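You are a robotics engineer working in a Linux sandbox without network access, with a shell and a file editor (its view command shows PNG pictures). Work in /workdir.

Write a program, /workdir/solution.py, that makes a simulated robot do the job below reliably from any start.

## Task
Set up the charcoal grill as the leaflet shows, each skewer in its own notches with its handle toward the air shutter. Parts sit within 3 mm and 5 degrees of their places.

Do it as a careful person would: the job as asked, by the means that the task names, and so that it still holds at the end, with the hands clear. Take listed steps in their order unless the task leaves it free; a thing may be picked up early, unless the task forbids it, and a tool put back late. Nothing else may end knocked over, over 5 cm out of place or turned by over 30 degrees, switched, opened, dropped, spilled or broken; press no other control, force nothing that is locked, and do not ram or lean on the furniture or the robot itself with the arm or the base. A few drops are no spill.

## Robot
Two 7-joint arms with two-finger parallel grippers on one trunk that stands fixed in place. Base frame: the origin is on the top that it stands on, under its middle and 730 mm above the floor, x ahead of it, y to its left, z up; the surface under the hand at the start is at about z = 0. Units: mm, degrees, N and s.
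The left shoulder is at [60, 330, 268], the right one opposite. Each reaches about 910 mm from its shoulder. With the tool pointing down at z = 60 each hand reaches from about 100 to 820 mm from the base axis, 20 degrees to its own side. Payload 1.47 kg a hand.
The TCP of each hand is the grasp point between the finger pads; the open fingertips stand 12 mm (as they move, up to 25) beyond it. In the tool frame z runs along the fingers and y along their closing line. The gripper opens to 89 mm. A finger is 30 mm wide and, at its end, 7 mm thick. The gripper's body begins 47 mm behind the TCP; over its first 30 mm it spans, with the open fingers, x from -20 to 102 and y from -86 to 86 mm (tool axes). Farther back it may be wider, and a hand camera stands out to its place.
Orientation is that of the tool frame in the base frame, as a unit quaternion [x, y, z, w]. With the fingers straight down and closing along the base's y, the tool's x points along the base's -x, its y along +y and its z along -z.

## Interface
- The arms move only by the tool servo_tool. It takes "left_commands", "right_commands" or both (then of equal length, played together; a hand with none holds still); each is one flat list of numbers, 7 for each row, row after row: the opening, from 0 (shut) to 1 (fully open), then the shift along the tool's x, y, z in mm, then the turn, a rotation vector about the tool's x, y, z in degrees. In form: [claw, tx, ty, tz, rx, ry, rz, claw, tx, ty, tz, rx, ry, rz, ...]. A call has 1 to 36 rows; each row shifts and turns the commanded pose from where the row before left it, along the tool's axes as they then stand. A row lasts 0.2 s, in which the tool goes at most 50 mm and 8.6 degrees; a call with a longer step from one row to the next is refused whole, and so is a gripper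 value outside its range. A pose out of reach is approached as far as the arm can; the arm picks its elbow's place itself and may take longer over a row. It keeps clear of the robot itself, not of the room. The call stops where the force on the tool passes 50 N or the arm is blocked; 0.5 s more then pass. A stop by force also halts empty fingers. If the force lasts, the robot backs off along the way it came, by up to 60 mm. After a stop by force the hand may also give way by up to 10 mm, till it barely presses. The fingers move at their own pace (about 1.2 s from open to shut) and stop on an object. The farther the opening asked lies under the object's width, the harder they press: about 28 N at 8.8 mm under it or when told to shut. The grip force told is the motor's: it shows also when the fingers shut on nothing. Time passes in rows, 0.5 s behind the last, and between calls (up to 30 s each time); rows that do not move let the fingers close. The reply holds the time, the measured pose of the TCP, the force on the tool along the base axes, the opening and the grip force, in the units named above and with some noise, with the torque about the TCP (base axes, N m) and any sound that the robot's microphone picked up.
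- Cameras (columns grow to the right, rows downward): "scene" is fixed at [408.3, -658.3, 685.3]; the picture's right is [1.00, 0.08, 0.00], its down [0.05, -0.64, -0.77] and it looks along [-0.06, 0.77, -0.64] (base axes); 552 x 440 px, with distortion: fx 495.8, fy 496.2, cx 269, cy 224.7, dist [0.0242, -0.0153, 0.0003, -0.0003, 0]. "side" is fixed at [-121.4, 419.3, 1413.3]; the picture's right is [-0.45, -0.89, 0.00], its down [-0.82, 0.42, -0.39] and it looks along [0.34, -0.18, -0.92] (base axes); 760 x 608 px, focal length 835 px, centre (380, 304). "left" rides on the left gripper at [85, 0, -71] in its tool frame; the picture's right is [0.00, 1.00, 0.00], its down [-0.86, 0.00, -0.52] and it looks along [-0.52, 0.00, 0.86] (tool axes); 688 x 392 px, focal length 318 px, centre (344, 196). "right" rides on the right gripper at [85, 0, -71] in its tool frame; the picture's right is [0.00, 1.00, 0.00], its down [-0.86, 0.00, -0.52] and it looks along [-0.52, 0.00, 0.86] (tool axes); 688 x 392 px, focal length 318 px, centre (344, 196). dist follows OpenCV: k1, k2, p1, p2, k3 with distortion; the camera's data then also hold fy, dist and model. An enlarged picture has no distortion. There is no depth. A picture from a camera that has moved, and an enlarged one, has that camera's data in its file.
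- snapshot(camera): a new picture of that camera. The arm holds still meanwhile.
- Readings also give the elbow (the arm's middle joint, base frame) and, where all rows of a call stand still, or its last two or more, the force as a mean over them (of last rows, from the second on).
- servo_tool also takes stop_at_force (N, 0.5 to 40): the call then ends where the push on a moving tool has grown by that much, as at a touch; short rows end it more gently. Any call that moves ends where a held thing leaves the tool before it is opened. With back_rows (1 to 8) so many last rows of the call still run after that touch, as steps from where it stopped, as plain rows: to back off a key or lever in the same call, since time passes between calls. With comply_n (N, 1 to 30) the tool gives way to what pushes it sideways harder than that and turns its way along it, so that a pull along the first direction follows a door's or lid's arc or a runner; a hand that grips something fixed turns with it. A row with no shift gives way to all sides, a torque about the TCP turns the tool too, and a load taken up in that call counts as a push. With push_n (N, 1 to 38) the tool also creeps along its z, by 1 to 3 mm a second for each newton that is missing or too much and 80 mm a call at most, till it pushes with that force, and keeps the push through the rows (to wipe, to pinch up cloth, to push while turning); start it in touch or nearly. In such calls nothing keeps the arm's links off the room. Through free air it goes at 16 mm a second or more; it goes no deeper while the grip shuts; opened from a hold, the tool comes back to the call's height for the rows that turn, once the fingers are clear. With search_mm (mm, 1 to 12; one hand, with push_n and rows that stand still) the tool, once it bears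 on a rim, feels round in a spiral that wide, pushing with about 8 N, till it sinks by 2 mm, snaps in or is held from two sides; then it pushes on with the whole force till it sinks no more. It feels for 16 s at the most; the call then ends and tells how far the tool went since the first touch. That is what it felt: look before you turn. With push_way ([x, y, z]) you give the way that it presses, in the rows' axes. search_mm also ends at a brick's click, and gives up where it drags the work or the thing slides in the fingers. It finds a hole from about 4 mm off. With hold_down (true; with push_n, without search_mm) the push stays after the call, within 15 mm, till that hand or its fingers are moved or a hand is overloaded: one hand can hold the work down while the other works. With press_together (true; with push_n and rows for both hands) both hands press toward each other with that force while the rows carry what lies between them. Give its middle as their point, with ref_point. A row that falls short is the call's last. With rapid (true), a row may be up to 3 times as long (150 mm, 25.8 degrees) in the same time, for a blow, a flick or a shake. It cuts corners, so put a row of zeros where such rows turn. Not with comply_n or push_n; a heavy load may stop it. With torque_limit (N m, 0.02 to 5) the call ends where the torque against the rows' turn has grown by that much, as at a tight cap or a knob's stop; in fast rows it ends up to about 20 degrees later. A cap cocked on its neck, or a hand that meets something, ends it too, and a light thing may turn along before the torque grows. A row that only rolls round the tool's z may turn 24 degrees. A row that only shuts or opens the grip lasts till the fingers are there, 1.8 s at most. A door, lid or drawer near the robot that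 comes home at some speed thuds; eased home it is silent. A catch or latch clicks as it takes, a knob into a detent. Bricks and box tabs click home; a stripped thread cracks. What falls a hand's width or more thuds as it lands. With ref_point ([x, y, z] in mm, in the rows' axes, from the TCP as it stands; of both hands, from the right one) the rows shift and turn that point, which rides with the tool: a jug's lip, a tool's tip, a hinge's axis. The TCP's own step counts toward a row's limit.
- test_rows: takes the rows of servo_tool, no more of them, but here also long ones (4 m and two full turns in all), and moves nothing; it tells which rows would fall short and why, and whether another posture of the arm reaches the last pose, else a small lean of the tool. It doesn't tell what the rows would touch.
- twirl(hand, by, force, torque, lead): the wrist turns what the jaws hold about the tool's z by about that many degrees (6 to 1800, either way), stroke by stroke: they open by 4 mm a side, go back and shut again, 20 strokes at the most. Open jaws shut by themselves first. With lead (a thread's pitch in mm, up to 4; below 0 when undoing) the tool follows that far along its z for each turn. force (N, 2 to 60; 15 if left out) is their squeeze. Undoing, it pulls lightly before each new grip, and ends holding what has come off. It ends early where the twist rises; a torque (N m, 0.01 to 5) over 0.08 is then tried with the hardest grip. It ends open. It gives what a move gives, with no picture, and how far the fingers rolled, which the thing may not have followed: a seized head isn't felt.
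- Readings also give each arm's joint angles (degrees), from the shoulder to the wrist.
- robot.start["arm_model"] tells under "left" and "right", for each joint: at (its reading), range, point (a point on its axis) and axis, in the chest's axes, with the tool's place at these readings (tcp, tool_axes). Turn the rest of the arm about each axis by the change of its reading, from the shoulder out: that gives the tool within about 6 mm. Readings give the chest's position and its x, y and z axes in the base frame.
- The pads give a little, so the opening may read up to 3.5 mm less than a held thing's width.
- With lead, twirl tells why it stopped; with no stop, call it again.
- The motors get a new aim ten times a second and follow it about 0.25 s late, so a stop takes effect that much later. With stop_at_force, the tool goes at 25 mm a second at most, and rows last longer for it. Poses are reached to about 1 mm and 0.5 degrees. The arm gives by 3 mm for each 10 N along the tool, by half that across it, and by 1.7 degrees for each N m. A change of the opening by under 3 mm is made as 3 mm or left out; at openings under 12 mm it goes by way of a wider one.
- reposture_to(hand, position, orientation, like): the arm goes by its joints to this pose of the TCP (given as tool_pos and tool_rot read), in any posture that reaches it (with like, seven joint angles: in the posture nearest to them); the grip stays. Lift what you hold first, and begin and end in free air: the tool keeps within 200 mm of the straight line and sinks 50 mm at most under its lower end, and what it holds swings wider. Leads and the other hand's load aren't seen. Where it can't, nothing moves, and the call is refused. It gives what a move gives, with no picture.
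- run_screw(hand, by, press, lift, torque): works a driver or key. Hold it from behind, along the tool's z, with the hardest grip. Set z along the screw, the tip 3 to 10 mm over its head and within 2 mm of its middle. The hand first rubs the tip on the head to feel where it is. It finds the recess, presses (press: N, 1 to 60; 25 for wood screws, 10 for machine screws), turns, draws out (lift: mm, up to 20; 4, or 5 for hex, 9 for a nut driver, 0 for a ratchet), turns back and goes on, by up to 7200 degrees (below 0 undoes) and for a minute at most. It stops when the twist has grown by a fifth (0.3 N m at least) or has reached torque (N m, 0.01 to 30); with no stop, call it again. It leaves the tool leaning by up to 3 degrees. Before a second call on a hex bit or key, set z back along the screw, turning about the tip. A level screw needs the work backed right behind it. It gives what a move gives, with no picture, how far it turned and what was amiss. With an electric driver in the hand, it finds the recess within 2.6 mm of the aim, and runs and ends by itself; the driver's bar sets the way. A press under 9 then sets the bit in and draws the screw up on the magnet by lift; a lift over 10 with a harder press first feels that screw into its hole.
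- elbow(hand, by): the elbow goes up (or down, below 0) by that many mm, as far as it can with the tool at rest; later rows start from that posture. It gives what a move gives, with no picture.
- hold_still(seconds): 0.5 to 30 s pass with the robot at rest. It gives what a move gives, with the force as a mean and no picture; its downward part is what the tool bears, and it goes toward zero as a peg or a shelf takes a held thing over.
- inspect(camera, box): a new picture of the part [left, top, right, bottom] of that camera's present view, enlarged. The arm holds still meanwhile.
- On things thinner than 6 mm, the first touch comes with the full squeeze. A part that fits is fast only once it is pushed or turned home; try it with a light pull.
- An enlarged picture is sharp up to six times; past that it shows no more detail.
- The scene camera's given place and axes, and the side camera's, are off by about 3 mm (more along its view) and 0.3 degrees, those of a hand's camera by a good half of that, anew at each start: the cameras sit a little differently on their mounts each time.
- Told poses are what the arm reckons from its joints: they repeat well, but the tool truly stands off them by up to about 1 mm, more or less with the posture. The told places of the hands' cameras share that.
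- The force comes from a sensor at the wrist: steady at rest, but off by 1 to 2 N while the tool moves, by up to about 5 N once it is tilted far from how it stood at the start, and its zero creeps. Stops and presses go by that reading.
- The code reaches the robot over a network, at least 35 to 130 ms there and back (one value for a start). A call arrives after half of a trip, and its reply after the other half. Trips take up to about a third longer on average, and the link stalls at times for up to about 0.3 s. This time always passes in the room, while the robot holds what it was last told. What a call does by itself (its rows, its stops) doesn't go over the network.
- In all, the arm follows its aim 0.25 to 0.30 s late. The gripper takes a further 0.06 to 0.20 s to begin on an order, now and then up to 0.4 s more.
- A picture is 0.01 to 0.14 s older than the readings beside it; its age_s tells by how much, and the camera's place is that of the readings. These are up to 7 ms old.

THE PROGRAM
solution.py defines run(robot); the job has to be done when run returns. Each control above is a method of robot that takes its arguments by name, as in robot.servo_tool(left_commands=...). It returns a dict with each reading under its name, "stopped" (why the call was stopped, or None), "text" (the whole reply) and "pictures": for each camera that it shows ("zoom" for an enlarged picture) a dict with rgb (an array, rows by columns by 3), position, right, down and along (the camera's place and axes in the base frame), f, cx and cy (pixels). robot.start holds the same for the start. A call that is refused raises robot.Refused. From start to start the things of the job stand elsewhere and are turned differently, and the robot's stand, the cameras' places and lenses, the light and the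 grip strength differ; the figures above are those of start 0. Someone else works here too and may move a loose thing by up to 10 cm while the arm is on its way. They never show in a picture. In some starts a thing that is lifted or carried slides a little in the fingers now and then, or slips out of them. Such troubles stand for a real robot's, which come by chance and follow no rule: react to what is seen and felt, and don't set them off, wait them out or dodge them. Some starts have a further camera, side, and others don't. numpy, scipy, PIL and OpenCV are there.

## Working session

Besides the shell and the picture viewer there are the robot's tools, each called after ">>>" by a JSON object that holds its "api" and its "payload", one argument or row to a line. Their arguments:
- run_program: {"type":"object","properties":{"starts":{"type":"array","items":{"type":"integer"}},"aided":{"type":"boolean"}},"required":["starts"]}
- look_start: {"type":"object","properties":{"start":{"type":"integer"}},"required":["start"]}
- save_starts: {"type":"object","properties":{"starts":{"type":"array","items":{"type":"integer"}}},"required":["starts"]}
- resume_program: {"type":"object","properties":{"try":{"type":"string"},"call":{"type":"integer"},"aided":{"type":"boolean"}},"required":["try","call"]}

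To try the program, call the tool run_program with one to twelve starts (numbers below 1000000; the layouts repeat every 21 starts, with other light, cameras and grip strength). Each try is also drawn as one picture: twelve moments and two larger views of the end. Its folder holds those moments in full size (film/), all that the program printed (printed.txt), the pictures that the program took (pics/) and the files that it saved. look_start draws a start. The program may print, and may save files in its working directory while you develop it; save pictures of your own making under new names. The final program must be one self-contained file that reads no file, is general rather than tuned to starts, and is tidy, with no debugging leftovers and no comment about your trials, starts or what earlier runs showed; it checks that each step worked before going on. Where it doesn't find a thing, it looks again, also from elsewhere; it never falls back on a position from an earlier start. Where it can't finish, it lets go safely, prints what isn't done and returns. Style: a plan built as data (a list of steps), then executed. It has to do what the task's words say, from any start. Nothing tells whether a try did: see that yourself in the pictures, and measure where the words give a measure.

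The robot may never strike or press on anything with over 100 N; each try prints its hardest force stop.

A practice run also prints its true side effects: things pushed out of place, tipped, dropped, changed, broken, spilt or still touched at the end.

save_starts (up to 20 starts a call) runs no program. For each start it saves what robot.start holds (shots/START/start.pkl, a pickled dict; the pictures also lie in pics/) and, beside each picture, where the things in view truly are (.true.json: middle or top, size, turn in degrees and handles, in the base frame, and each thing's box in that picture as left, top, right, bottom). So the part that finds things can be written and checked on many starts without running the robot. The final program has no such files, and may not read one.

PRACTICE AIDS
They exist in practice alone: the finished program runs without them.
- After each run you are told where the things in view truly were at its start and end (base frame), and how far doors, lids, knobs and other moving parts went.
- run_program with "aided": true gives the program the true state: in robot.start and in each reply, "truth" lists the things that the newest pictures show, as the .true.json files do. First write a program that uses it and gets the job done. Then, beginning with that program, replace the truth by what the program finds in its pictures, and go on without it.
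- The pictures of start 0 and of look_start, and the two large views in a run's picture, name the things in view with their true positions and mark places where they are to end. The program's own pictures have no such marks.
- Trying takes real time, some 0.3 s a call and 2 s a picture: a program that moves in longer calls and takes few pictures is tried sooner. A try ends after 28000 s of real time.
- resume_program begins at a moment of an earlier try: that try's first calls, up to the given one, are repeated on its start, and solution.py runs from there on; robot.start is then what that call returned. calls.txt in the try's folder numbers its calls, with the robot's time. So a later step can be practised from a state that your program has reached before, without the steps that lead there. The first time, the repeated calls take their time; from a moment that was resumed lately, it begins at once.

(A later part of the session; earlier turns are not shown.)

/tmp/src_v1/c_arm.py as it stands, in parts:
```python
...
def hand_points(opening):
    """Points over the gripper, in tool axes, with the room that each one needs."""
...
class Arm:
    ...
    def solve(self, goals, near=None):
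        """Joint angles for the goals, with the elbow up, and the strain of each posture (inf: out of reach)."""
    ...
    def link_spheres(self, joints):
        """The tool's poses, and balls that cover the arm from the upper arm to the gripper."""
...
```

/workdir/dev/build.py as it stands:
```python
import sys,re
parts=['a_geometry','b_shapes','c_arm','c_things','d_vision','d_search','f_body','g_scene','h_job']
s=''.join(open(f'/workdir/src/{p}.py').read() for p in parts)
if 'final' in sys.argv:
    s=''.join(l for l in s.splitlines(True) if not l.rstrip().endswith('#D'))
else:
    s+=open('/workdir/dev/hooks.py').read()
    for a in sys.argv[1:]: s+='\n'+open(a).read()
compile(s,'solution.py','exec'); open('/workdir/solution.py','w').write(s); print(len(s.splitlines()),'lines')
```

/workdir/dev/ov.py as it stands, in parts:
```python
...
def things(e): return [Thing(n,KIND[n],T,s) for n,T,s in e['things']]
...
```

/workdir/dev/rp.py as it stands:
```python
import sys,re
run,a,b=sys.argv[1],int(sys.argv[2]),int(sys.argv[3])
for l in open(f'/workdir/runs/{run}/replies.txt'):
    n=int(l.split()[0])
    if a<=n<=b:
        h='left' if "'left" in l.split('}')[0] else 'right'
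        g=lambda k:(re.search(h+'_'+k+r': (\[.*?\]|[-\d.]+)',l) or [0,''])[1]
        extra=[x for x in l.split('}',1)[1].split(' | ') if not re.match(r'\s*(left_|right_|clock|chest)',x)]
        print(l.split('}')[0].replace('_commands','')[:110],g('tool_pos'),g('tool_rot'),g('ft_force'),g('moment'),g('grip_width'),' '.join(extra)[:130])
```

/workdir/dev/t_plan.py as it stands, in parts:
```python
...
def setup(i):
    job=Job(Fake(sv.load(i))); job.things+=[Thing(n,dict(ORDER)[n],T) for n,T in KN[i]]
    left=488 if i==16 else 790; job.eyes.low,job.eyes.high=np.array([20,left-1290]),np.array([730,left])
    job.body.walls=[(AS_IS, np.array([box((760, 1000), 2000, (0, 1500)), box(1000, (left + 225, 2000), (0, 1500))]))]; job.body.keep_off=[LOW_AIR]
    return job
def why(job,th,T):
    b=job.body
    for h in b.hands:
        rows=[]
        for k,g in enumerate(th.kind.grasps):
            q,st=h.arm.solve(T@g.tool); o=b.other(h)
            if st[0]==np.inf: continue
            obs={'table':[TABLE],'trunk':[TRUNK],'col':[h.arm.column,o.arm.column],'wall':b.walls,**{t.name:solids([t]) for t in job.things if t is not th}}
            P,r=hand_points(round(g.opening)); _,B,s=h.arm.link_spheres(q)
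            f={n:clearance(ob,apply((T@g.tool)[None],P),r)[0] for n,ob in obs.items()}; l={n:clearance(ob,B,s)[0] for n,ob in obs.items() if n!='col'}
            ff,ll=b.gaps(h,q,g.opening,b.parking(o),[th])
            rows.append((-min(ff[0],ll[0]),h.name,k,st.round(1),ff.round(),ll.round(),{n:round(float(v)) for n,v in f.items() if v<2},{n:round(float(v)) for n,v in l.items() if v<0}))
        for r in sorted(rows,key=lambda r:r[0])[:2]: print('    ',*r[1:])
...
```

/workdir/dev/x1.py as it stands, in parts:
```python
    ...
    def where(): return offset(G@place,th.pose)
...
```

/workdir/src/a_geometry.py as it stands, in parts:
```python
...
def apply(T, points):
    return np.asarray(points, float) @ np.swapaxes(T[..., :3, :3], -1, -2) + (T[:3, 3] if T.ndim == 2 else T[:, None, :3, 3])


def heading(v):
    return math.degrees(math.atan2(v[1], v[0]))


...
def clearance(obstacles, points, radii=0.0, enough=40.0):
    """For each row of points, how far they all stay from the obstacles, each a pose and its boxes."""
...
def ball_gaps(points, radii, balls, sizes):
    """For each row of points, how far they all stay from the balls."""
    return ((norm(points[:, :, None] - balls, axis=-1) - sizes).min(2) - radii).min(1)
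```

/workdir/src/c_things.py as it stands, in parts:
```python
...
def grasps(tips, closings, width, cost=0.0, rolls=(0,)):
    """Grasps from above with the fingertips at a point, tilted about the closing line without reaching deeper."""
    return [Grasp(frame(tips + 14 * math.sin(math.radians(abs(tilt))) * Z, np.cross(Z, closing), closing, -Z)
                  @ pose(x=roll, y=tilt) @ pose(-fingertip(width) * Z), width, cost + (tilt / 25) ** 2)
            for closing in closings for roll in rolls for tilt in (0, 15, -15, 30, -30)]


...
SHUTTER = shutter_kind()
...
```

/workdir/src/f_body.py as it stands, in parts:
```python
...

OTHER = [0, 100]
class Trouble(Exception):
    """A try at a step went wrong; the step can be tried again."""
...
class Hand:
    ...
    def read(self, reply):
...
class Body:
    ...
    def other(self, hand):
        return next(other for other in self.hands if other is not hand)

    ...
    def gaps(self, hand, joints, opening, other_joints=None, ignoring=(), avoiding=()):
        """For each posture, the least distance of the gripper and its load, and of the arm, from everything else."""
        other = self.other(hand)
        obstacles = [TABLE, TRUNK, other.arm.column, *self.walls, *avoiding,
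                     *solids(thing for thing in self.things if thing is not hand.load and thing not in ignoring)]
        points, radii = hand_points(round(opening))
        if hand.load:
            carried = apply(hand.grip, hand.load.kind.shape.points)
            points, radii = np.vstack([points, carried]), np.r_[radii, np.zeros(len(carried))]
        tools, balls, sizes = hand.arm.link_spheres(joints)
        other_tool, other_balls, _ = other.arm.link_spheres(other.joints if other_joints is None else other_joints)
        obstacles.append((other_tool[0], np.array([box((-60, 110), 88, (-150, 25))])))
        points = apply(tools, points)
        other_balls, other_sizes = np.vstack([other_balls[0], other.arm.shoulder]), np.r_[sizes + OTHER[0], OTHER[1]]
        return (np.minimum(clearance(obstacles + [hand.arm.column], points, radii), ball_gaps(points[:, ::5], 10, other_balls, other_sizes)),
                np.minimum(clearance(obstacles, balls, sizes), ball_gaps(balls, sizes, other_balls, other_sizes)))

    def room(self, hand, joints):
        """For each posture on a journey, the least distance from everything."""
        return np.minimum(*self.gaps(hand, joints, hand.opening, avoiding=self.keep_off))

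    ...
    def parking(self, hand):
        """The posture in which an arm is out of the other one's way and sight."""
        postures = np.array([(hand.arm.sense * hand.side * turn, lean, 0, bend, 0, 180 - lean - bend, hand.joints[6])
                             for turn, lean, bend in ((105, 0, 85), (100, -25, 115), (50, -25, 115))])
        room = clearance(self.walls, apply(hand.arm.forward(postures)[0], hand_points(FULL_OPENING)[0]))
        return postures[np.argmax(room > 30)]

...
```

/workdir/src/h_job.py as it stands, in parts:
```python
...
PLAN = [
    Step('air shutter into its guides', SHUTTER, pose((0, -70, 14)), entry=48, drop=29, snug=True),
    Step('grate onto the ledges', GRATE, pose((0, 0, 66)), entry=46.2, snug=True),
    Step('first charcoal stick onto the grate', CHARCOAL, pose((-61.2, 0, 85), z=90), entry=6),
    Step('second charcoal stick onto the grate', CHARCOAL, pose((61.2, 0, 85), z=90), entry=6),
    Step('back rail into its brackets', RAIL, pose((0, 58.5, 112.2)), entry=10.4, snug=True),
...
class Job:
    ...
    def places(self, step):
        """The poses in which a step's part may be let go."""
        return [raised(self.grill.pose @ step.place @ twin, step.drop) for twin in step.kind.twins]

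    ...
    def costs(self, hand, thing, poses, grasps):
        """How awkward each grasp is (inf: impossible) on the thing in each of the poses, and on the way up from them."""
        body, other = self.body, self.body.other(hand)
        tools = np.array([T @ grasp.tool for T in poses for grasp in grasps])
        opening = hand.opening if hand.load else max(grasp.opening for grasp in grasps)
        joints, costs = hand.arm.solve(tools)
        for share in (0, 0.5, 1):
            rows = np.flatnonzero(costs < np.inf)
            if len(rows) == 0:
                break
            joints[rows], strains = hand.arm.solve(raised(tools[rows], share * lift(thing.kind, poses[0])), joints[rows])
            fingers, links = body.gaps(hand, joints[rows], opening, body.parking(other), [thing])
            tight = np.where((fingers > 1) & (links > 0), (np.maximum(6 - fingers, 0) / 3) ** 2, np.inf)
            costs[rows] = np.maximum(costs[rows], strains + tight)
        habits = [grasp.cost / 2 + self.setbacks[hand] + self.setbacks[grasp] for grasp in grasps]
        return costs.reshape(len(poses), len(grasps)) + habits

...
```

```bash
cd /workdir; cat > dev/t4.py <<'E'
from t_plan import *
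for i in range(21):
    job=setup(i); b=job.body; T=job.places(PLAN[0])[0]; s=f'{i} {T[:2,3].round()} {heading(T[:,0]):.0f} '
    for h in b.hands:
        o=b.other(h); _,B2,sz=o.arm.link_spheres(b.parking(o)); c=job.costs(h,job.things[-1],[T],SHUTTER.grasps[:3])[0]; g=SHUTTER.grasps[c.argmin()]
        q,st=h.arm.solve(T@g.tool); _,B,_=h.arm.link_spheres(q); P,r=hand_points(75); P=apply(T@g.tool,P)
        s+=f'| {h.name} {c.round(1)} '+(f'bb {ball_gaps(B,sz,B2[0],sz)[0]:.0f} hb {ball_gaps(P[None],10,B2[0],sz)[0]:.0f} ax {norm((P-o.arm.shoulder)[:,:2],axis=1).min():.0f}' if c.min()<99 else '')
    print(s)
E
dev/py dev/t4.py
```

```text
0 [212. 143.] -97 | left [1.7 1.5 inf] bb 408 hb 401 ax 427| right [0.7 0.2 1.1] bb 245 hb 176 ax 194
1 [258. 247.] -97 | left [inf inf inf] | right [0.6 0.2 1.2] bb 223 hb 151 ax 184
2 [185. 222.] -77 | left [1.6 1.5 inf] bb 487 hb 481 ax 514| right [0.6 0.2 1.1] bb 158 hb 110 ax 115
3 [225. 248.] -94 | left [inf inf inf] | right [0.6 0.2 1.2] bb 197 hb 126 ax 150
4 [277. 333.] -161 | left [0.9 0.8 2. ] bb 421 hb 511 ax 557| right [0.9 0.8 2. ] bb 142 hb 140 ax 163
5 [230. 257.] -91 | left [inf inf inf] | right [0.6 0.4 1.3] bb 195 hb 125 ax 150
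6 [191. 250.] -92 | left [inf inf inf] | right [0.7 0.2 1.2] bb 170 hb 102 ax 115
7 [179. 202.] -99 | left [inf inf inf] | right [0.7 0.3 1.2] bb 192 hb 120 ax 130
8 [202. 189.] -89 | left [1.8 inf inf] bb 447 hb 437 ax 471| right [0.6 0.2 1.1] bb 203 hb 140 ax 153
9 [280. 114.] -1 | left [1.1 0.8 1.7] bb 476 hb 418 ax 456| right [1.7 inf inf] bb 73 hb 170 ax 191
10 [188. 260.] -107 | left [inf inf inf] | right [1.  0.3 1.3] bb 174 hb 98 ax 120
11 [342. 238.] 92 | left [inf inf inf] | right [0.8 inf inf] bb 37 hb 149 ax 159
12 [255. 253.] 178 | left [1.  0.8 2.1] bb 316 hb 427 ax 466| right [2.  2.1 3.3] bb 127 hb 135 ax 154
13 [197. 239.] -84 | left [inf inf inf] | right [0.6 0.2 1.1] bb 171 hb 110 ax 120
14 [208. 257.] -90 | left [inf inf inf] | right [0.6 0.2 1.2] bb 178 hb 110 ax 128
15 [333. 257.] 173 | left [0.7 0.4 1.6] bb 348 hb 456 ax 498| right [1.7 1.8 3. ] bb 155 hb 197 ax 210
16 [ 225. -171.] -95 | left [0.6 0.2 1.1] bb 221 hb 164 ax 181| right [1.6 1.4 inf] bb 370 hb 401 ax 473
17 [183. 127.] -77 | left [0.9 0.7 1.9] bb 430 hb 393 ax 422| right [0.6 0.2 1.1] bb 202 hb 172 ax 182
18 [259. 243.] 178 | left [1.  0.9 2.1] bb 309 hb 420 ax 458| right [2.  2.  3.3] bb 134 hb 141 ax 164
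19 [325. 133.] -5 | left [0.9 0.5 1.6] bb 489 hb 454 ax 495| right [inf inf inf] 
20 [406. 151.] 89 | left [1.7 7.8 inf] bb 395 hb 433 ax 482| right [0.9 0.6 1.7] bb 126 hb 227 ax 242
```

```bash
cd /workdir; python3 - <<'E'
def sub(f,a,b,n=1):
    s=open(f).read(); assert a in s,(f,a); open(f,'w').write(s.replace(a,b,n))
f='src/f_body.py'
sub(f,"OTHER = [0, 100]\n","")
s=open(f).read(); a=s.index("        other_balls, other_sizes ="); b=s.index("    def room(")
s=s[:a]+'''        return np.array([clearance(obstacles + [hand.arm.column], points, radii), clearance(obstacles, balls, sizes),
                         np.minimum(ball_gaps(points[:, ::5], 10, other_balls[0], sizes), ball_gaps(balls, sizes, other_balls[0], sizes))])

'''+s[b:]
open(f,'w').write(s)
sub(f,"the least distance of the gripper and its load, and of the arm, from everything else.","how far the gripper with its load and the arm are from the things, and both from the other arm.")
sub(f,"np.minimum(*self.gaps(hand, joints, hand.opening, avoiding=self.keep_off))","self.gaps(hand, joints, hand.opening, avoiding=self.keep_off).min(0)")
f='src/h_job.py'
sub(f,"""            fingers, links = body.gaps(hand, joints[rows], opening, body.parking(other), [thing])
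            tight = np.where((fingers > 1) & (links > 0), (np.maximum(6 - fingers, 0) / 3) ** 2, np.inf)
""","""            gaps = body.gaps(hand, joints[rows], opening, body.parking(other), [thing]).T
            tight = np.where((gaps > [0.5, 0, 20]).all(1), ((np.maximum([6, 0, 70] - gaps, 0) / [3, 1, 15]) ** 2).sum(1), np.inf)
""")
sub('dev/t_plan.py',"ff,ll=b.gaps","ff,ll,_=b.gaps")
E
python3 dev/build.py; time dev/py dev/t_plan.py $(seq 0 20)
```

```text
1503 lines
 2 (stage l25 inf->20.8 416,-250)air  r1 0.4 | iron l2 0.4 | char r6 1.0 | char l5 0.4 | notc l0 1.1 | notc l2 0.4 | chic l4 3.0 | pepp l0 1.2 | meat r2 1.5 |  6s
 6 (stage l28 22->21.4 558,-88)air  r2 1.4 | iron l2 0.4 | char l5 1.5 | char r5 0.4 | notc l5 0.0 | notc l7 0.4 | chic l2 1.5 | pepp l2 1.4 | meat l5 4.3 |  5s
 8 (stage r18 inf->20.2 422,-348)air  r1 0.2 | iron l5 0.0 | char r5 0.4 | char l0 0.4 | notc l5 0.9 | notc l5 1.1 | chic l2 1.8 | pepp r0 0.3 | meat l0 0.1 |  6s
11 air shutter put [482.15 103.41   2.29] 132
     left 29 [2.9] [-12.] [-5.] {'clay table grill': -12} {'clay table grill': -5}
     left 56 [1.7] [-13.] [-11.] {'clay table grill': -13} {'trunk': -6, 'clay table grill': -11}
     right 0 [0.4] [4.] [15.] {} {}
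     right 12 [0.4] [4.] [10.] {} {}
12 (stage l38 inf->26.1 602,-12)air  l1 0.9 | iron l0 0.3 | char r5 0.4 | char r5 0.4 | notc l5 0.0 | notc l5 1.1 | chic l2 1.4 | pepp l0 0.2 | meat l4 3.1 |  7s
13 (stage l1 23->0.8 462,-152)air  r1 0.5 | iron l2 0.4 | char r1 1.0 | char l5 0.7 | notc l0 1.0 | notc l2 1.7 | chic l2 1.5 | pepp l2 1.3 | meat r0 0.1 |  7s
14 (stage l1 inf->0.9 580,74)air  r1 0.8 | iron l0 0.3 | char l0 1.0 | char r5 0.4 | notc l5 0.9 | notc l0 1.6 | chic l2 2.4 | pepp l2 1.5 | meat l0 0.4 |  6s
16 air  r1 2.9 | iron l7 0.4 | char r0 0.4 | char r5 0.4 | notc l5 0.0 | notc r2 0.6 | (stage r52 24->24.8 460,-32)chic r0 0.1 | pepp r0 0.1 | (stage r92 24->24.5 460,-32)meat r0 0.8 |  9s
17 air  r1 0.3 | iron l7 0.5 | char r0 0.4 | char r0 0.4 | notc l0 0.0 | notc l0 1.0 | chic l2 1.4 | (stage r75 20->20.1 580,30)pepp r0 0.1 | meat l0 0.1 |  7s
18 (stage r28 inf->20.9 542,8)air  l1 0.9 | iron l5 0.4 | char l5 0.4 | char r5 0.4 | notc l5 0.0 | notc l5 0.9 | chic r0 0.8 | pepp l0 0.1 | meat l2 2.1 |  6s
19 (stage r38 inf->22.6 420,-414)air  l1 0.6 | iron l0 0.0 | char r0 0.4 | char r5 0.4 | notc l5 0.0 | notc l5 1.0 | chic r2 1.3 | pepp l0 0.1 | meat r0 0.9 |  6s
20 (stage r29 inf->21.5 502,92)air  r1 0.7 | iron l7 0.4 | char r0 0.4 | char r0 0.4 | notc l5 0.9 | notc l5 1.0 | chic l2 1.3 | (stage r72 23->20.6 420,-290)pepp r0 0.1 | meat r0 0.1 |  9s
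real	2m1.711s
user	2m0.382s
sys	0m0.682s
```

>>> {"api": "run_program", "payload": {
  "starts": [0,3]
}}

```text
start 0: the program ran to its end; ended at 313 s after 173 calls; force stops 0; side effects: none; picture: runs/013_start0/film.png
truly, at the start (base frame, mm): clay table grill middle [278.0, 135.0, 62.0], turned -97.0 degrees; iron fire grate middle [267.0, 525.0, 16.0], turned 117.0 degrees; air shutter middle [613.0, -119.0, 4.0], turned -63.0 degrees; notched rail middle [402.0, 452.0, 20.0], turned -89.0 degrees; charcoal stick middle [559.0, 72.0, 13.0], turned -92.0 degrees; notched rail middle [450.0, 453.0, 20.0], turned -89.0 degrees; charcoal stick middle [467.0, -201.0, 13.0], turned -40.0 degrees; chicken skewer middle [147.0, -68.0, 16.0], turned -98.0 degrees; pepper skewer middle [224.0, -196.0, 21.0], turned 22.0 degrees; meatball skewer middle [458.0, 62.0, 13.0], turned -35.0 degrees; shutter stand middle [445.0, -85.0, 20.0], turned -90.0 degrees; skewer plate middle [249.0, -155.0, 5.0], turned -99.0 degrees
truly, at the end (base frame, mm): clay table grill middle [278.0, 135.0, 62.0], turned -97.0 degrees; iron fire grate middle [267.0, 525.0, 16.0], turned 117.0 degrees; air shutter middle [164.0, 175.0, 10.0], turned -149.0 degrees; notched rail middle [402.0, 452.0, 20.0], turned -89.0 degrees; charcoal stick middle [559.0, 72.0, 13.0], turned -92.0 degrees; notched rail middle [450.0, 453.0, 20.0], turned -89.0 degrees; charcoal stick middle [467.0, -201.0, 13.0], turned -40.0 degrees; chicken skewer middle [147.0, -68.0, 16.0], turned -98.0 degrees; pepper skewer middle [224.0, -196.0, 21.0], turned 22.0 degrees; meatball skewer middle [458.0, 62.0, 13.0], turned -35.0 degrees; rail holder middle [426.0, 453.0,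 9.0], turned -89.0 degrees; shutter stand middle [445.0, -85.0, 20.0], turned -90.0 degrees; skewer plate middle [249.0, -155.0, 5.0], turned -99.0 degrees
air shutter into its guides: the left arm was stopped: stopped in row 12 (left hand): the force on the tool changed by as much as was asked; the commanded pose now lies on the row's line, as far along as the tool got
air shutter into its guides: no hand can get at the air shutter or at its place
air shutter into its guides: no hand can get at the air shutter or at its place
air shutter into its guides: no hand can get at the air shutter or at its place
air shutter into its guides: no hand can get at the air shutter or at its place
air shutter into its guides: no hand can get at the air shutter or at its place
air shutter into its guides: no hand can get at the air shutter or at its place
air shutter into its guides: no hand can get at the air shutter or at its place
Not done: air shutter into its guides; grate onto the ledges; first charcoal stick onto the grate; second charcoal stick onto the grate; back rail into its brackets; front rail into its brackets; chicken skewer into the left notches; pepper skewer into the middle notches; meatball skewer into the right notches

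start 3: the program ran to its end; ended at 897 s after 554 calls; force stops 0; side effects: grill meatball broken; picture: runs/013_start3/film.png
truly, at the start (base frame, mm): clay table grill middle [291.0, 243.0, 62.0], turned -94.0 degrees; iron fire grate middle [117.0, 562.0, 16.0], turned -146.0 degrees; air shutter middle [401.0, -239.0, 4.0], turned 66.0 degrees; notched rail middle [303.0, 610.0, 20.0], turned -93.0 degrees; charcoal stick middle [490.0, -126.0, 13.0], turned -94.0 degrees; notched rail middle [450.0, 591.0, 12.0], turned 72.0 degrees; charcoal stick middle [645.0, -76.0, 13.0], turned -100.0 degrees; chicken skewer middle [462.0, 265.0, 13.0], turned -3.0 degrees; pepper skewer middle [141.0, 53.0, 13.0], turned 161.0 degrees; meatball skewer middle [572.0, 8.0, 13.0], turned -8.0 degrees; shutter stand middle [445.0, 15.0, 20.0], turned -90.0 degrees; skewer plate middle [295.0, -60.0, 5.0], turned -90.0 degrees; leaflet middle [632.0, 394.0, 133.0], turned -84.0 degrees
truly, at the end (base frame, mm): clay table grill middle [291.0, 243.0, 62.0], turned -94.0 degrees; iron fire grate middle [297.0, 244.0, 82.0], turned 86.0 degrees; air shutter middle [214.0, 249.0, 60.0], turned -94.0 degrees; notched rail middle [353.0, 239.0, 124.0], turned -94.0 degrees; charcoal stick middle [299.0, 304.0, 84.0], turned 86.0 degrees; notched rail middle [237.0, 247.0, 124.0], turned 86.0 degrees; charcoal stick middle [291.0, 181.0, 84.0], turned 86.0 degrees; chicken skewer middle [286.0, 309.0, 129.0], turned -93.0 degrees; pepper skewer middle [281.0, 243.0, 129.0], turned -94.0 degrees; meatball skewer middle [276.0, 180.0, 129.0], turned -94.0 degrees; shutter stand middle [445.0, 15.0, 20.0], turned -90.0 degrees; skewer plate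 middle [295.0, -60.0, 5.0], turned -90.0 degrees
meatball skewer into the right notches: the meatball skewer has shifted in the fingers
The grill is set up.
```

```bash
cd /workdir; sed -n '15,45p' runs/013_start0/log.txt | cut -c1-200; echo; grep -n 'meatball' runs/013_start3/log.txt | head -3; sed -n '/chicken skewer left\|chicken skewer right/,$p' runs/013_start3/log.txt | grep -v 'still\|seen' | cut -c1-200
```

```text
[56 123s] seen grill [281.2 134.4   0.8] -96.9 up [-0.  0.  1.] 0.29
[67 146s] seen air shutter [655.5 -98.9   2.4] -63.2 up [-0.    0.95  0.3 ] 0.25
[67 146s] seen chicken skewer [160.6 -69.8  19.8] -98.4 up [0.   0.11 0.99] 0.13
[67 146s] choose air shutter left 1 0 cost 1.6 pick [ 0.1 10. ] put [1.5 0.2]
[76 163s] from above [-0.94 -0.25 -0.92 -0.4   0.18  0.08]
[80 172s] before grasp [ 0.09  0.08  0.23  0.34  0.11 -0.02] 0.27
[85 177s] at grasp [-0.91  0.67  0.92 -0.26 -0.22  0.35]
[86 179s] width 64.0 [-0.5  0.4  0.8]
[89 182s] in hand [-0.02  0.03 -0.49 -0.02 -1.5   0.02] 0.22 [-0.35  0.03  0.01 -0.01 -0.35  0.01] 0.24 [-0.2  0.1 -1.2]
[95 190s] in hand [-0.14  0.05 -0.57 -0.08 -1.24  0.07] 0.38 [-0.1   0.05 -0.6  -0.08 -1.23  0.07] 0.39 [ 0.3  0.  -1.1]
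[95 190s] grill [-0.    1.1  -0.01  0.01 -0.   -0.09] 0.29
[96 193s] TROUBLE the left arm was stopped: stopped in row 12 (left hand): the force on the tool changed by as much as was asked; the commanded pose now lies on the row's line, as far along as the too
[113 225s] seen air shutter [184.9 134.9   4.3] -150.1 up [0.01 0.96 0.29] 0.31
[113 225s] seen rail [398.6 447.3  14.1] 92.1 up [0. 0. 1.] 0.15
[113 225s] choose air shutter left 0 0 cost inf pick [inf inf] put [2.7 0.7]
[113 225s] TROUBLE no hand can get at the air shutter or at its place
[119 235s] refused it found no way there; nothing moved
[122 240s] seen air shutter [186.1 135.9   5.2] -149.2 up [0.01 0.96 0.28] 0.22
[122 240s] choose air shutter left 0 0 cost inf pick [inf inf] put [2.7 0.7]
[122 240s] TROUBLE no hand can get at the air shutter or at its place
[128 250s] refused it found no way there; nothing moved
[131 254s] seen air shutter [186.7 135.8   6.1] -148.9 up [0.   0.96 0.26] 0.24
[131 254s] choose air shutter left 0 0 cost inf pick [inf inf] put [2.7 0.7]
[131 254s] TROUBLE no hand can get at the air shutter or at its place
[137 264s] refused it found no way there; nothing moved
[140 269s] seen air shutter [187.  135.7   7.1] -148.9 up [0.   0.97 0.25] 0.22
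[140 269s] choose air shutter left 0 0 cost inf pick [inf inf] put [2.7 0.7]
[140 269s] TROUBLE no hand can get at the air shutter or at its place
[146 279s] refused it found no way there; nothing moved
[149 284s] seen air shutter [187.1 135.9   8.1] -148.9 up [0.   0.97 0.24] 0.22
[149 284s] choose air shutter left 0 0 cost inf pick [inf inf] put [2.7 0.7]

9:[46 76s] seen meatball skewer [574.3  21.9  13.5] -8.7 up [ 0.   -0.01  1.  ] 0.43
167:[463 748s] seen meatball skewer [574.1  20.9  13.3] -8.6 up [ 0. -0.  1.] 0.49
168:[463 748s] choose meatball skewer right 0 0 cost 0.1 pick [0. 0.] put [0.2 0.1]
[353 585s] choose chicken skewer left 0 0 cost 1.2 pick [0. 0.] put [1.1 1.3]
[357 592s] from above [-0.07 -0.29  0.02  0.06  0.   -0.01]
[361 600s] before grasp [ 0.13  0.    0.03 -0.03 -0.   -0.02] 0.25
[365 606s] at grasp [ 0.03  0.14  0.62 -0.15 -0.01 -0.01]
[366 607s] width 3.3 [-0.1  0.8  0.3]
[369 610s] in hand [ 0.33 -0.    0.13  0.   -0.21 -0.04] 0.23 [ 0.29  0.    0.97  0.   -1.32 -0.03] 0.22 [-0.1  1.  -0.2]
[375 619s] in hand [ 0.8  -0.03  0.41  0.   -0.64 -0.07] 0.17 [ 0.35 -0.01  1.3   0.   -1.64 -0.04] 0.16 [-0.3  1.  -0.2]
[375 619s] grill [-0.43 -0.54  0.02  0.   -0.   -0.09] 0.25
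[378 622s] in hand [ 0.8  -0.03  0.48  0.   -0.72 -0.08] 0.18 [ 0.43 -0.02  1.11  0.   -1.38 -0.06] 0.18 [ 0.   0.7 -0.1]
[378 622s] grill [ 0.5  -0.9   0.01  0.01  0.   -0.15] 0.26
[380 624s] entry [ 0.31  0.12  0.32  0.14 -0.04 -0.1 ] [-0.3  1.  -0.2] [-0.13 -0.01  0.  ]
[381 626s] lowered [-0.25  0.26 -0.32  0.26 -0.04  0.36] [0.  0.6 1.3] [-0.08 -0.12  0.  ]
[391 639s] PLACED chicken skewer into the left notches [-0.27  0.65 -0.14  0.05 -0.05 -0.04] 0.36 1.0
[401 658s] choose pepper skewer left 2 0 cost 2.4 pick [ 0.8 10.7] put [0.8 1.1]
[409 676s] from above [ 0.  0. -0. -0. -0.  0.]
[413 684s] before grasp [-0.05 -0.87  0.09 -0.13  0.    0.05] 0.39
[415 688s] at grasp [ 0.08  0.05 -0.93  0.08 -0.05 -0.  ]
[416 689s] width 3.3 [0.1 0.6 0.2]
[419 692s] in hand [ 0.23 -0.02  0.31 -0.   -0.3  -0.01] 0.24 [-0.02 -0.01  1.32 -0.   -0.08 -0.01] 0.26 [-0.1  0.4 -0.4]
[424 700s] in hand [ 0.35 -0.01  0.42  0.   -0.42  0.  ] 0.18 [ 0.42 -0.01  0.61 -0.   -0.65 -0.  ] 0.18 [ 0.1  0.6 -0.3]
[424 700s] grill [ 0.62  1.47 -0.17 -0.   -0.   -0.06] 0.16
[427 703s] in hand [ 0.29 -0.01  0.44  0.   -0.38  0.01] 0.18 [ 0.3  -0.01  0.71  0.   -0.32  0.  ] 0.17 [0.3 0.6 0. ]
[427 703s] grill [ 0.99 -1.68  0.08  0.01 -0.    0.05] 0.09
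[432 707s] entry [ 0.31 -0.54 -0.45 -0.16 -0.   -0.24] [ 0.1  0.4 -0.3] [-0.02  0.02  0.01]
[433 709s] lowered [ 0.17 -0.03  5.65 -0.16 -0.   -0.24] [-0.2  1.1  0.5] [ 0.01 -0.01  0.02]
[434 711s] lowered [-0.1   0.21  5.52 -0.03  0.02 -0.12] [0.1 0.8 0.5] [-0.02 -0.02  0.02]
[439 716s] in hand [ 0.35  0.01  0.54  0.01 -0.44  0.04] 0.18 [ 0.44  0.01  0.66  0.01 -0.2   0.03] 0.18 [0.  0.3 0.2]
[439 716s] grill [-0.84  1.35 -0.13 -0.    0.   -0.13] 0.16
[442 719s] in hand [ 0.31  0.01  0.64  0.01 -0.43  0.05] 0.19 [ 0.43  0.01  0.74  0.01 -0.22  0.04] 0.2 [0.  0.5 0. ]
[442 719s] grill [ 0.44 -1.67  0.01  0.01 -0.01 -0.51] 0.12
[444 721s] entry [-0.04 -0.09 -0.42 -0.01  0.06 -0.03] [ 0.1  0.4 -0.1] [-0.03  0.02  0.02]
[445 724s] lowered [ 0.12  0.41  0.6   0.23  0.07 -0.03] [0.  0.7 0.9] [-0.06 -0.08  0.02]
[455 737s] PLACED pepper skewer into the middle notches [ 0.26 -1.65 -1.48 -0.03  0.06 -0.49] 0.38 1.0
[463 748s] choose meatball skewer right 0 0 cost 0.1 pick [0. 0.] put [0.2 0.1]
[471 765s] from above [-0. -0.  0. -0.  0. -0.]
[475 774s] before grasp [ 0.47  0.22 -0.02  0.18 -0.    0.03] 0.39
[480 780s] at grasp [ 0.2  -0.59  1.09  0.41  0.05 -0.12]
[481 782s] width 2.4 [ 0.4 -0.4 -0.1]
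[484 785s] in hand [-0.35 -0.   -0.09  0.    0.14 -0.  ] 0.06 [-2.53 -0.01 -0.8   0.    1.02 -0.  ] 0.05 [ 0.2 -0.6 -0.7]
[489 794s] in hand [-0.57 -0.01 -0.13  0.    0.19 -0.01] 0.04 [-1.28 -0.   -0.42 -0.    0.57 -0.  ] 0.05 [ 0.7 -0.4 -0.5]
[489 794s] TROUBLE the meatball skewer has shifted in the fingers
[498 812s] entry [ 0.64  0.21 -0.11 -0.14  0.   -0.23] [ 0.3 -0.3 -0.8] [0.05 0.09 0.01]
[499 816s] lowered [ 0.64  0.32  0.18  0.21  0.   -0.23] [ 0.1 -0.3  0.2] [0.03 0.09 0.  ]
[509 831s] choose meatball skewer left 1 0 cost 2.2 pick [0.3 1.3] put [1.1 2. ]
[517 846s] from above [-0.27  0.24 -0.   -0.25 -0.    0.4 ]
[521 855s] before grasp [ 0.17 -0.3   0.02 -0.39 -0.    0.09] 0.3
[523 859s] at grasp [-0.22 -0.43  1.05  0.03 -0.38  0.12]
[524 860s] width 2.4 [0.1 0.4 0.6]
[527 863s] in hand [-0.06  0.   -0.04 -0.   -0.01  0.  ] 0.05 [-2.49  0.   -0.84  0.   -1.38 -0.  ] 0.05 [-0.3  0.3  0. ]
[535 874s] in hand [ 0.07 -0.01 -0.01  0.    0.01 -0.01] 0.07 [-4.12 -0.01 -1.47  0.   -0.86 -0.01] 0.06 [0.3 0.3 0.1]
[535 874s] grill [-0.61 -0.86  0.01  0.01 -0.    0.12] 0.18
[538 878s] in hand [ 0.19 -0.04  0.04  0.01 -0.04 -0.03] 0.06 [ 2.71 -0.04  0.79  0.01  0.44 -0.03] 0.05 [-0.1  0.2  0. ]
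[538 878s] grill [ 0.04 -0.53  0.    0.01  0.    0.15] 0.16
[543 882s] entry [ 1.46 -0.18  0.94  0.09  0.11 -0.27] [-0.2  0.4 -0.1] [-0.03  0.02 -0.02]
[544 885s] lowered [-0.44  0.13 -2.6  -0.13 -0.17  0.04] [ 0.   0.1 -0.1] [ 0.01  0.04 -0.01]
[554 897s] PLACED meatball skewer into the right notches [-0.3  -0.27 -0.63 -0.15 -0.03  0.48] 0.35 1.0
[554 897s] cpu 87.75
```

View /workdir/runs/013_start0/film.png

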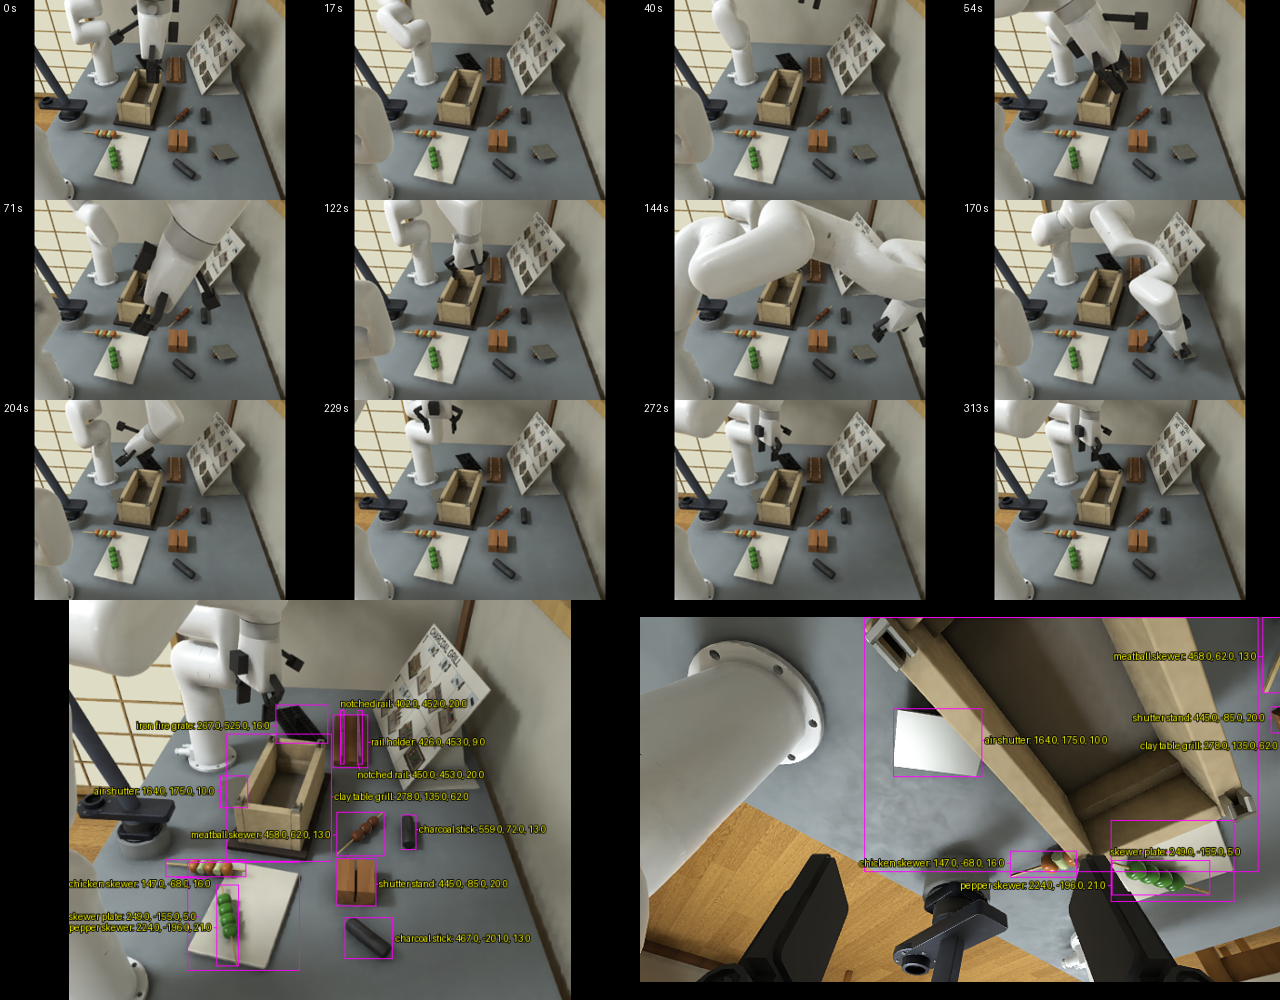

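```bash
cd /workdir; python3 dev/rp.py 013_start0 94 104; echo; python3 dev/rp.py 013_start3 478 486; python3 dev/rp.py 013_start3 497 501;  python3 dev/rp.py 013_start3 523 525; cat runs/013_start3/printed.txt | tail -5; dev/py dev/ov.py 013_start3 475 484n 489n 521n 527n 378n 427 553
```

```text
94 hold_still {'seconds': 0.7 [-58.0, -776.7, 421.2] [-0.064, 0.998, 0.001, 0.0] [-0.5, -0.3, 0.0] [0.04, -0.07, -0.01] 88.8 
96 servo_tool {'left': (18, [0.0, -3.73, 0.01, 3.26, -0.0, 0.02, 0.01]), 'stop_at_force': 8 [211.4, 143.0, 201.5] [0.056, 0.91, 0.026, -0.409] [0.0, 0.6, 0.7] [-0.01, -0.04, -0.06] 64.0 left joints allow a turn about the tool's z of: [10.0, -330.0] stopped in row 12 (left hand): the force on the tool changed by as 
97 servo_tool {'left': (1, [0.0, 0.0, 0.0, 0.0, 0.0, 0.0, 0.0]) [211.4, 142.9, 201.5] [0.055, 0.91, 0.026, -0.409] [0.0, 0.6, 0.7] [-0.01, -0.03, -0.06] 64.0 left joints allow a turn about the tool's z of: [10.0, -330.0]
98 servo_tool {'left': (7, [0.0, 5.27, 0.02, -4.68, -0.0, -0.0, 0.0]) [212.1, 142.5, 251.8] [0.055, 0.909, 0.025, -0.412] [0.3, 0.0, -1.2] [-0.02, -0.05, -0.04] 64.0 left joints allow a turn about the tool's z of: [10.0, -340.0]
99 servo_tool {'left': (36, [0.0, -3.01, -0.0, 2.63, 0.0, 0.0, -0.0]), 'stop_at_force': 5 [212.0, 142.9, 201.4] [0.055, 0.909, 0.025, -0.412] [-0.1, 0.0, 0.7] [0.0, -0.04, -0.05] 64.0 left joints allow a turn about the tool's z of: [10.0, -330.0] stopped in row 14 (left hand): the force on the tool changed by as 
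100 servo_tool {'left': (1, [0.86, 0.0, 0.0, 0.0, 0.0, 0.0, 0.0]) [212.0, 142.9, 201.3] [0.055, 0.909, 0.025, -0.412] [0.2, 0.0, 0.1] [-0.02, -0.03, -0.04] 75.8 left joints allow a turn about the tool's z of: [10.0, -330.0]
101 servo_tool {'left': (5, [0.86, 6.77, 0.0, -5.93, 0.0, 0.0, -0.0]) [212.2, 142.8, 246.9] [0.055, 0.909, 0.025, -0.412] [0.3, 0.1, 0.0] [-0.03, -0.02, -0.02] 75.8 left joints allow a turn about the tool's z of: [10.0, -340.0]
102 servo_tool {'left': (1, [1.0, 0.0, 0.0, 0.0, 0.0, 0.0, 0.0]) [212.2, 142.7, 246.9] [0.055, 0.909, 0.025, -0.412] [0.2, 0.0, -0.1] [-0.02, -0.02, -0.04] 88.8 left joints allow a turn about the tool's z of: [10.0, -340.0]
103 reposture_to {'hand': 'left' [378.8, 352.4, 285.4] [-0.3, 0.912, -0.09, -0.267] [0.2, 0.0, 0.1] [0.01, -0.03, -0.05] 88.8 
104 reposture_to {'hand': 'left' [282.9, 656.3, 344.4] [-0.643, 0.752, -0.096, -0.107] [-0.1, 0.0, 0.0] [0.02, -0.03, -0.02] 88.8 

478 servo_tool {'right': (1, [0.16, -0.22, -0.22, -0.59, -0.34, -0.14, 0.12]) [562.4, -60.8, 72.3] [0.757, 0.653, -0.002, 0.002] [0.3, -0.4, -0.2] [0.06, 0.07, 0.0] 14.1 right joints allow a turn about the tool's z of: [260.0, -150.0]
479 servo_tool {'right': (1, [0.16, 0.7, -0.15, 0.5, 0.02, 0.32, 0.12]) [562.1, -60.1, 71.4] [0.76, 0.65, 0.002, 0.003] [0.3, -0.6, -0.1] [0.1, 0.07, 0.0] 14.1 right joints allow a turn about the tool's z of: [260.0, -150.0]
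480 servo_tool {'right': (10, [0.16, 0.01, -0.0, 3.96, 0.04, 0.0, -0.04]), 'stop_at_force': 5 [561.8, -59.8, 30.7] [0.757, 0.653, -0.002, -0.003] [0.4, -0.5, -0.2] [0.07, 0.08, 0.01] 14.1 right joints allow a turn about the tool's z of: [260.0, -150.0]
481 servo_tool {'right': (1, [0.0, 0.0, 0.0, 0.0, 0.0, 0.0, 0.0]) [561.7, -59.6, 31.7] [0.757, 0.653, -0.002, -0.003] [0.4, -0.4, -0.1] [0.06, 0.09, 0.01] 2.4 right joints allow a turn about the tool's z of: [260.0, -150.0]
482 servo_tool {'right': (6, [0.0, 0.01, -0.05, -7.5, -0.0, 0.0, 0.0]) [561.3, -59.8, 76.6] [0.757, 0.653, 0.0, -0.002] [0.4, -0.4, -0.5] [0.04, 0.07, 0.01] 2.4 right joints allow a turn about the tool's z of: [260.0, -150.0]
483 hold_still {'seconds': 0.7 [561.3, -59.8, 76.4] [0.757, 0.653, 0.0, -0.002] [0.2, -0.6, -0.7] [0.06, 0.06, 0.0] 2.4 
485 servo_tool {'right': (8, [0.0, 0.04, -0.04, -13.64, 0.0, -0.0, 0.0]) [561.7, -60.2, 185.2] [0.757, 0.653, 0.0, -0.002] [0.4, -0.4, -0.5] [0.02, 0.08, 0.0] 2.4 right joints allow a turn about the tool's z of: [240.0, -130.0]
486 reposture_to {'hand': 'left' [-60.3, 776.8, 421.3] [0.809, 0.588, 0.0, 0.001] [-0.1, 0.5, 0.6] [-0.05, -0.01, -0.01] 88.5 
497 servo_tool {'right': (28, [0.0, 0.01, 0.02, 4.86, 0.0, -0.0, -0.01]), 'stop_at_force': 8 [458.4, -271.9, 49.3] [1.0, 0.003, 0.001, 0.0] [0.5, -0.5, -0.6] [0.07, 0.1, 0.0] 2.4 right joints allow a turn about the tool's z of: [170.0, -190.0]
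498 servo_tool {'right': (1, [0.0, -0.75, 0.09, -0.32, -0.0, 0.02, 0.34]) [457.9, -272.3, 49.7] [1.0, -0.002, 0.0, 0.0] [0.3, -0.3, -0.8] [0.05, 0.09, 0.01] 2.4 right joints allow a turn about the tool's z of: [170.0, -190.0]
499 servo_tool {'right': (17, [0.0, -0.02, -0.02, 1.15, 0.0, 0.01, -0.01]), 'stop_at_force': 4 [457.9, -272.3, 31.5] [1.0, -0.002, 0.003, 0.0] [0.1, -0.3, 0.2] [0.03, 0.09, 0.0] 2.4 right joints allow a turn about the tool's z of: [210.0, -190.0] stopped in row 17 (right hand): the force on the tool changed by 
500 servo_tool {'right': (1, [0.16, 0.0, 0.0, 0.0, 0.0, 0.0, 0.0]) [458.0, -272.4, 31.4] [1.0, 0.001, 0.003, 0.0] [0.6, -0.3, -0.4] [0.04, 0.11, 0.01] 14.1 right joints allow a turn about the tool's z of: [210.0, -190.0]
501 servo_tool {'right': (16, [0.16, 0.06, 0.0, -9.6, -0.0, -0.0, 0.0]) [458.1, -272.0, 185.5] [1.0, 0.001, 0.003, 0.0] [1.0, -0.5, -0.2] [0.08, 0.14, 0.01] 14.1 right joints allow a turn about the tool's z of: [170.0, -190.0]
523 servo_tool {'left': (10, [0.16, -0.99, -0.01, 3.86, -0.01, -0.02, -0.01]), 'stop_at_force': 5 [451.8, -272.1, 33.0] [0.993, 0.004, 0.12, -0.001] [0.0, 0.6, 0.4] [-0.06, 0.01, -0.02] 14.4 left joints allow a turn about the tool's z of: [260.0, -120.0]
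524 servo_tool {'left': (1, [0.0, 0.0, 0.0, 0.0, 0.0, 0.0, 0.0]) [451.8, -272.2, 33.2] [0.993, 0.003, 0.12, 0.0] [0.1, 0.4, 0.6] [-0.05, 0.01, -0.03] 2.4 left joints allow a turn about the tool's z of: [260.0, -120.0]
525 servo_tool {'left': (6, [0.0, 1.79, 0.01, -7.28, -0.0, 0.0, 0.0]) [451.9, -272.4, 78.8] [0.993, 0.004, 0.119, -0.001] [-0.3, 0.3, -0.2] [-0.03, -0.01, -0.02] 2.4 left joints allow a turn about the tool's z of: [260.0, -120.0]
meatball skewer into the right notches: the meatball skewer has shifted in the fingers
The grill is set up.
```

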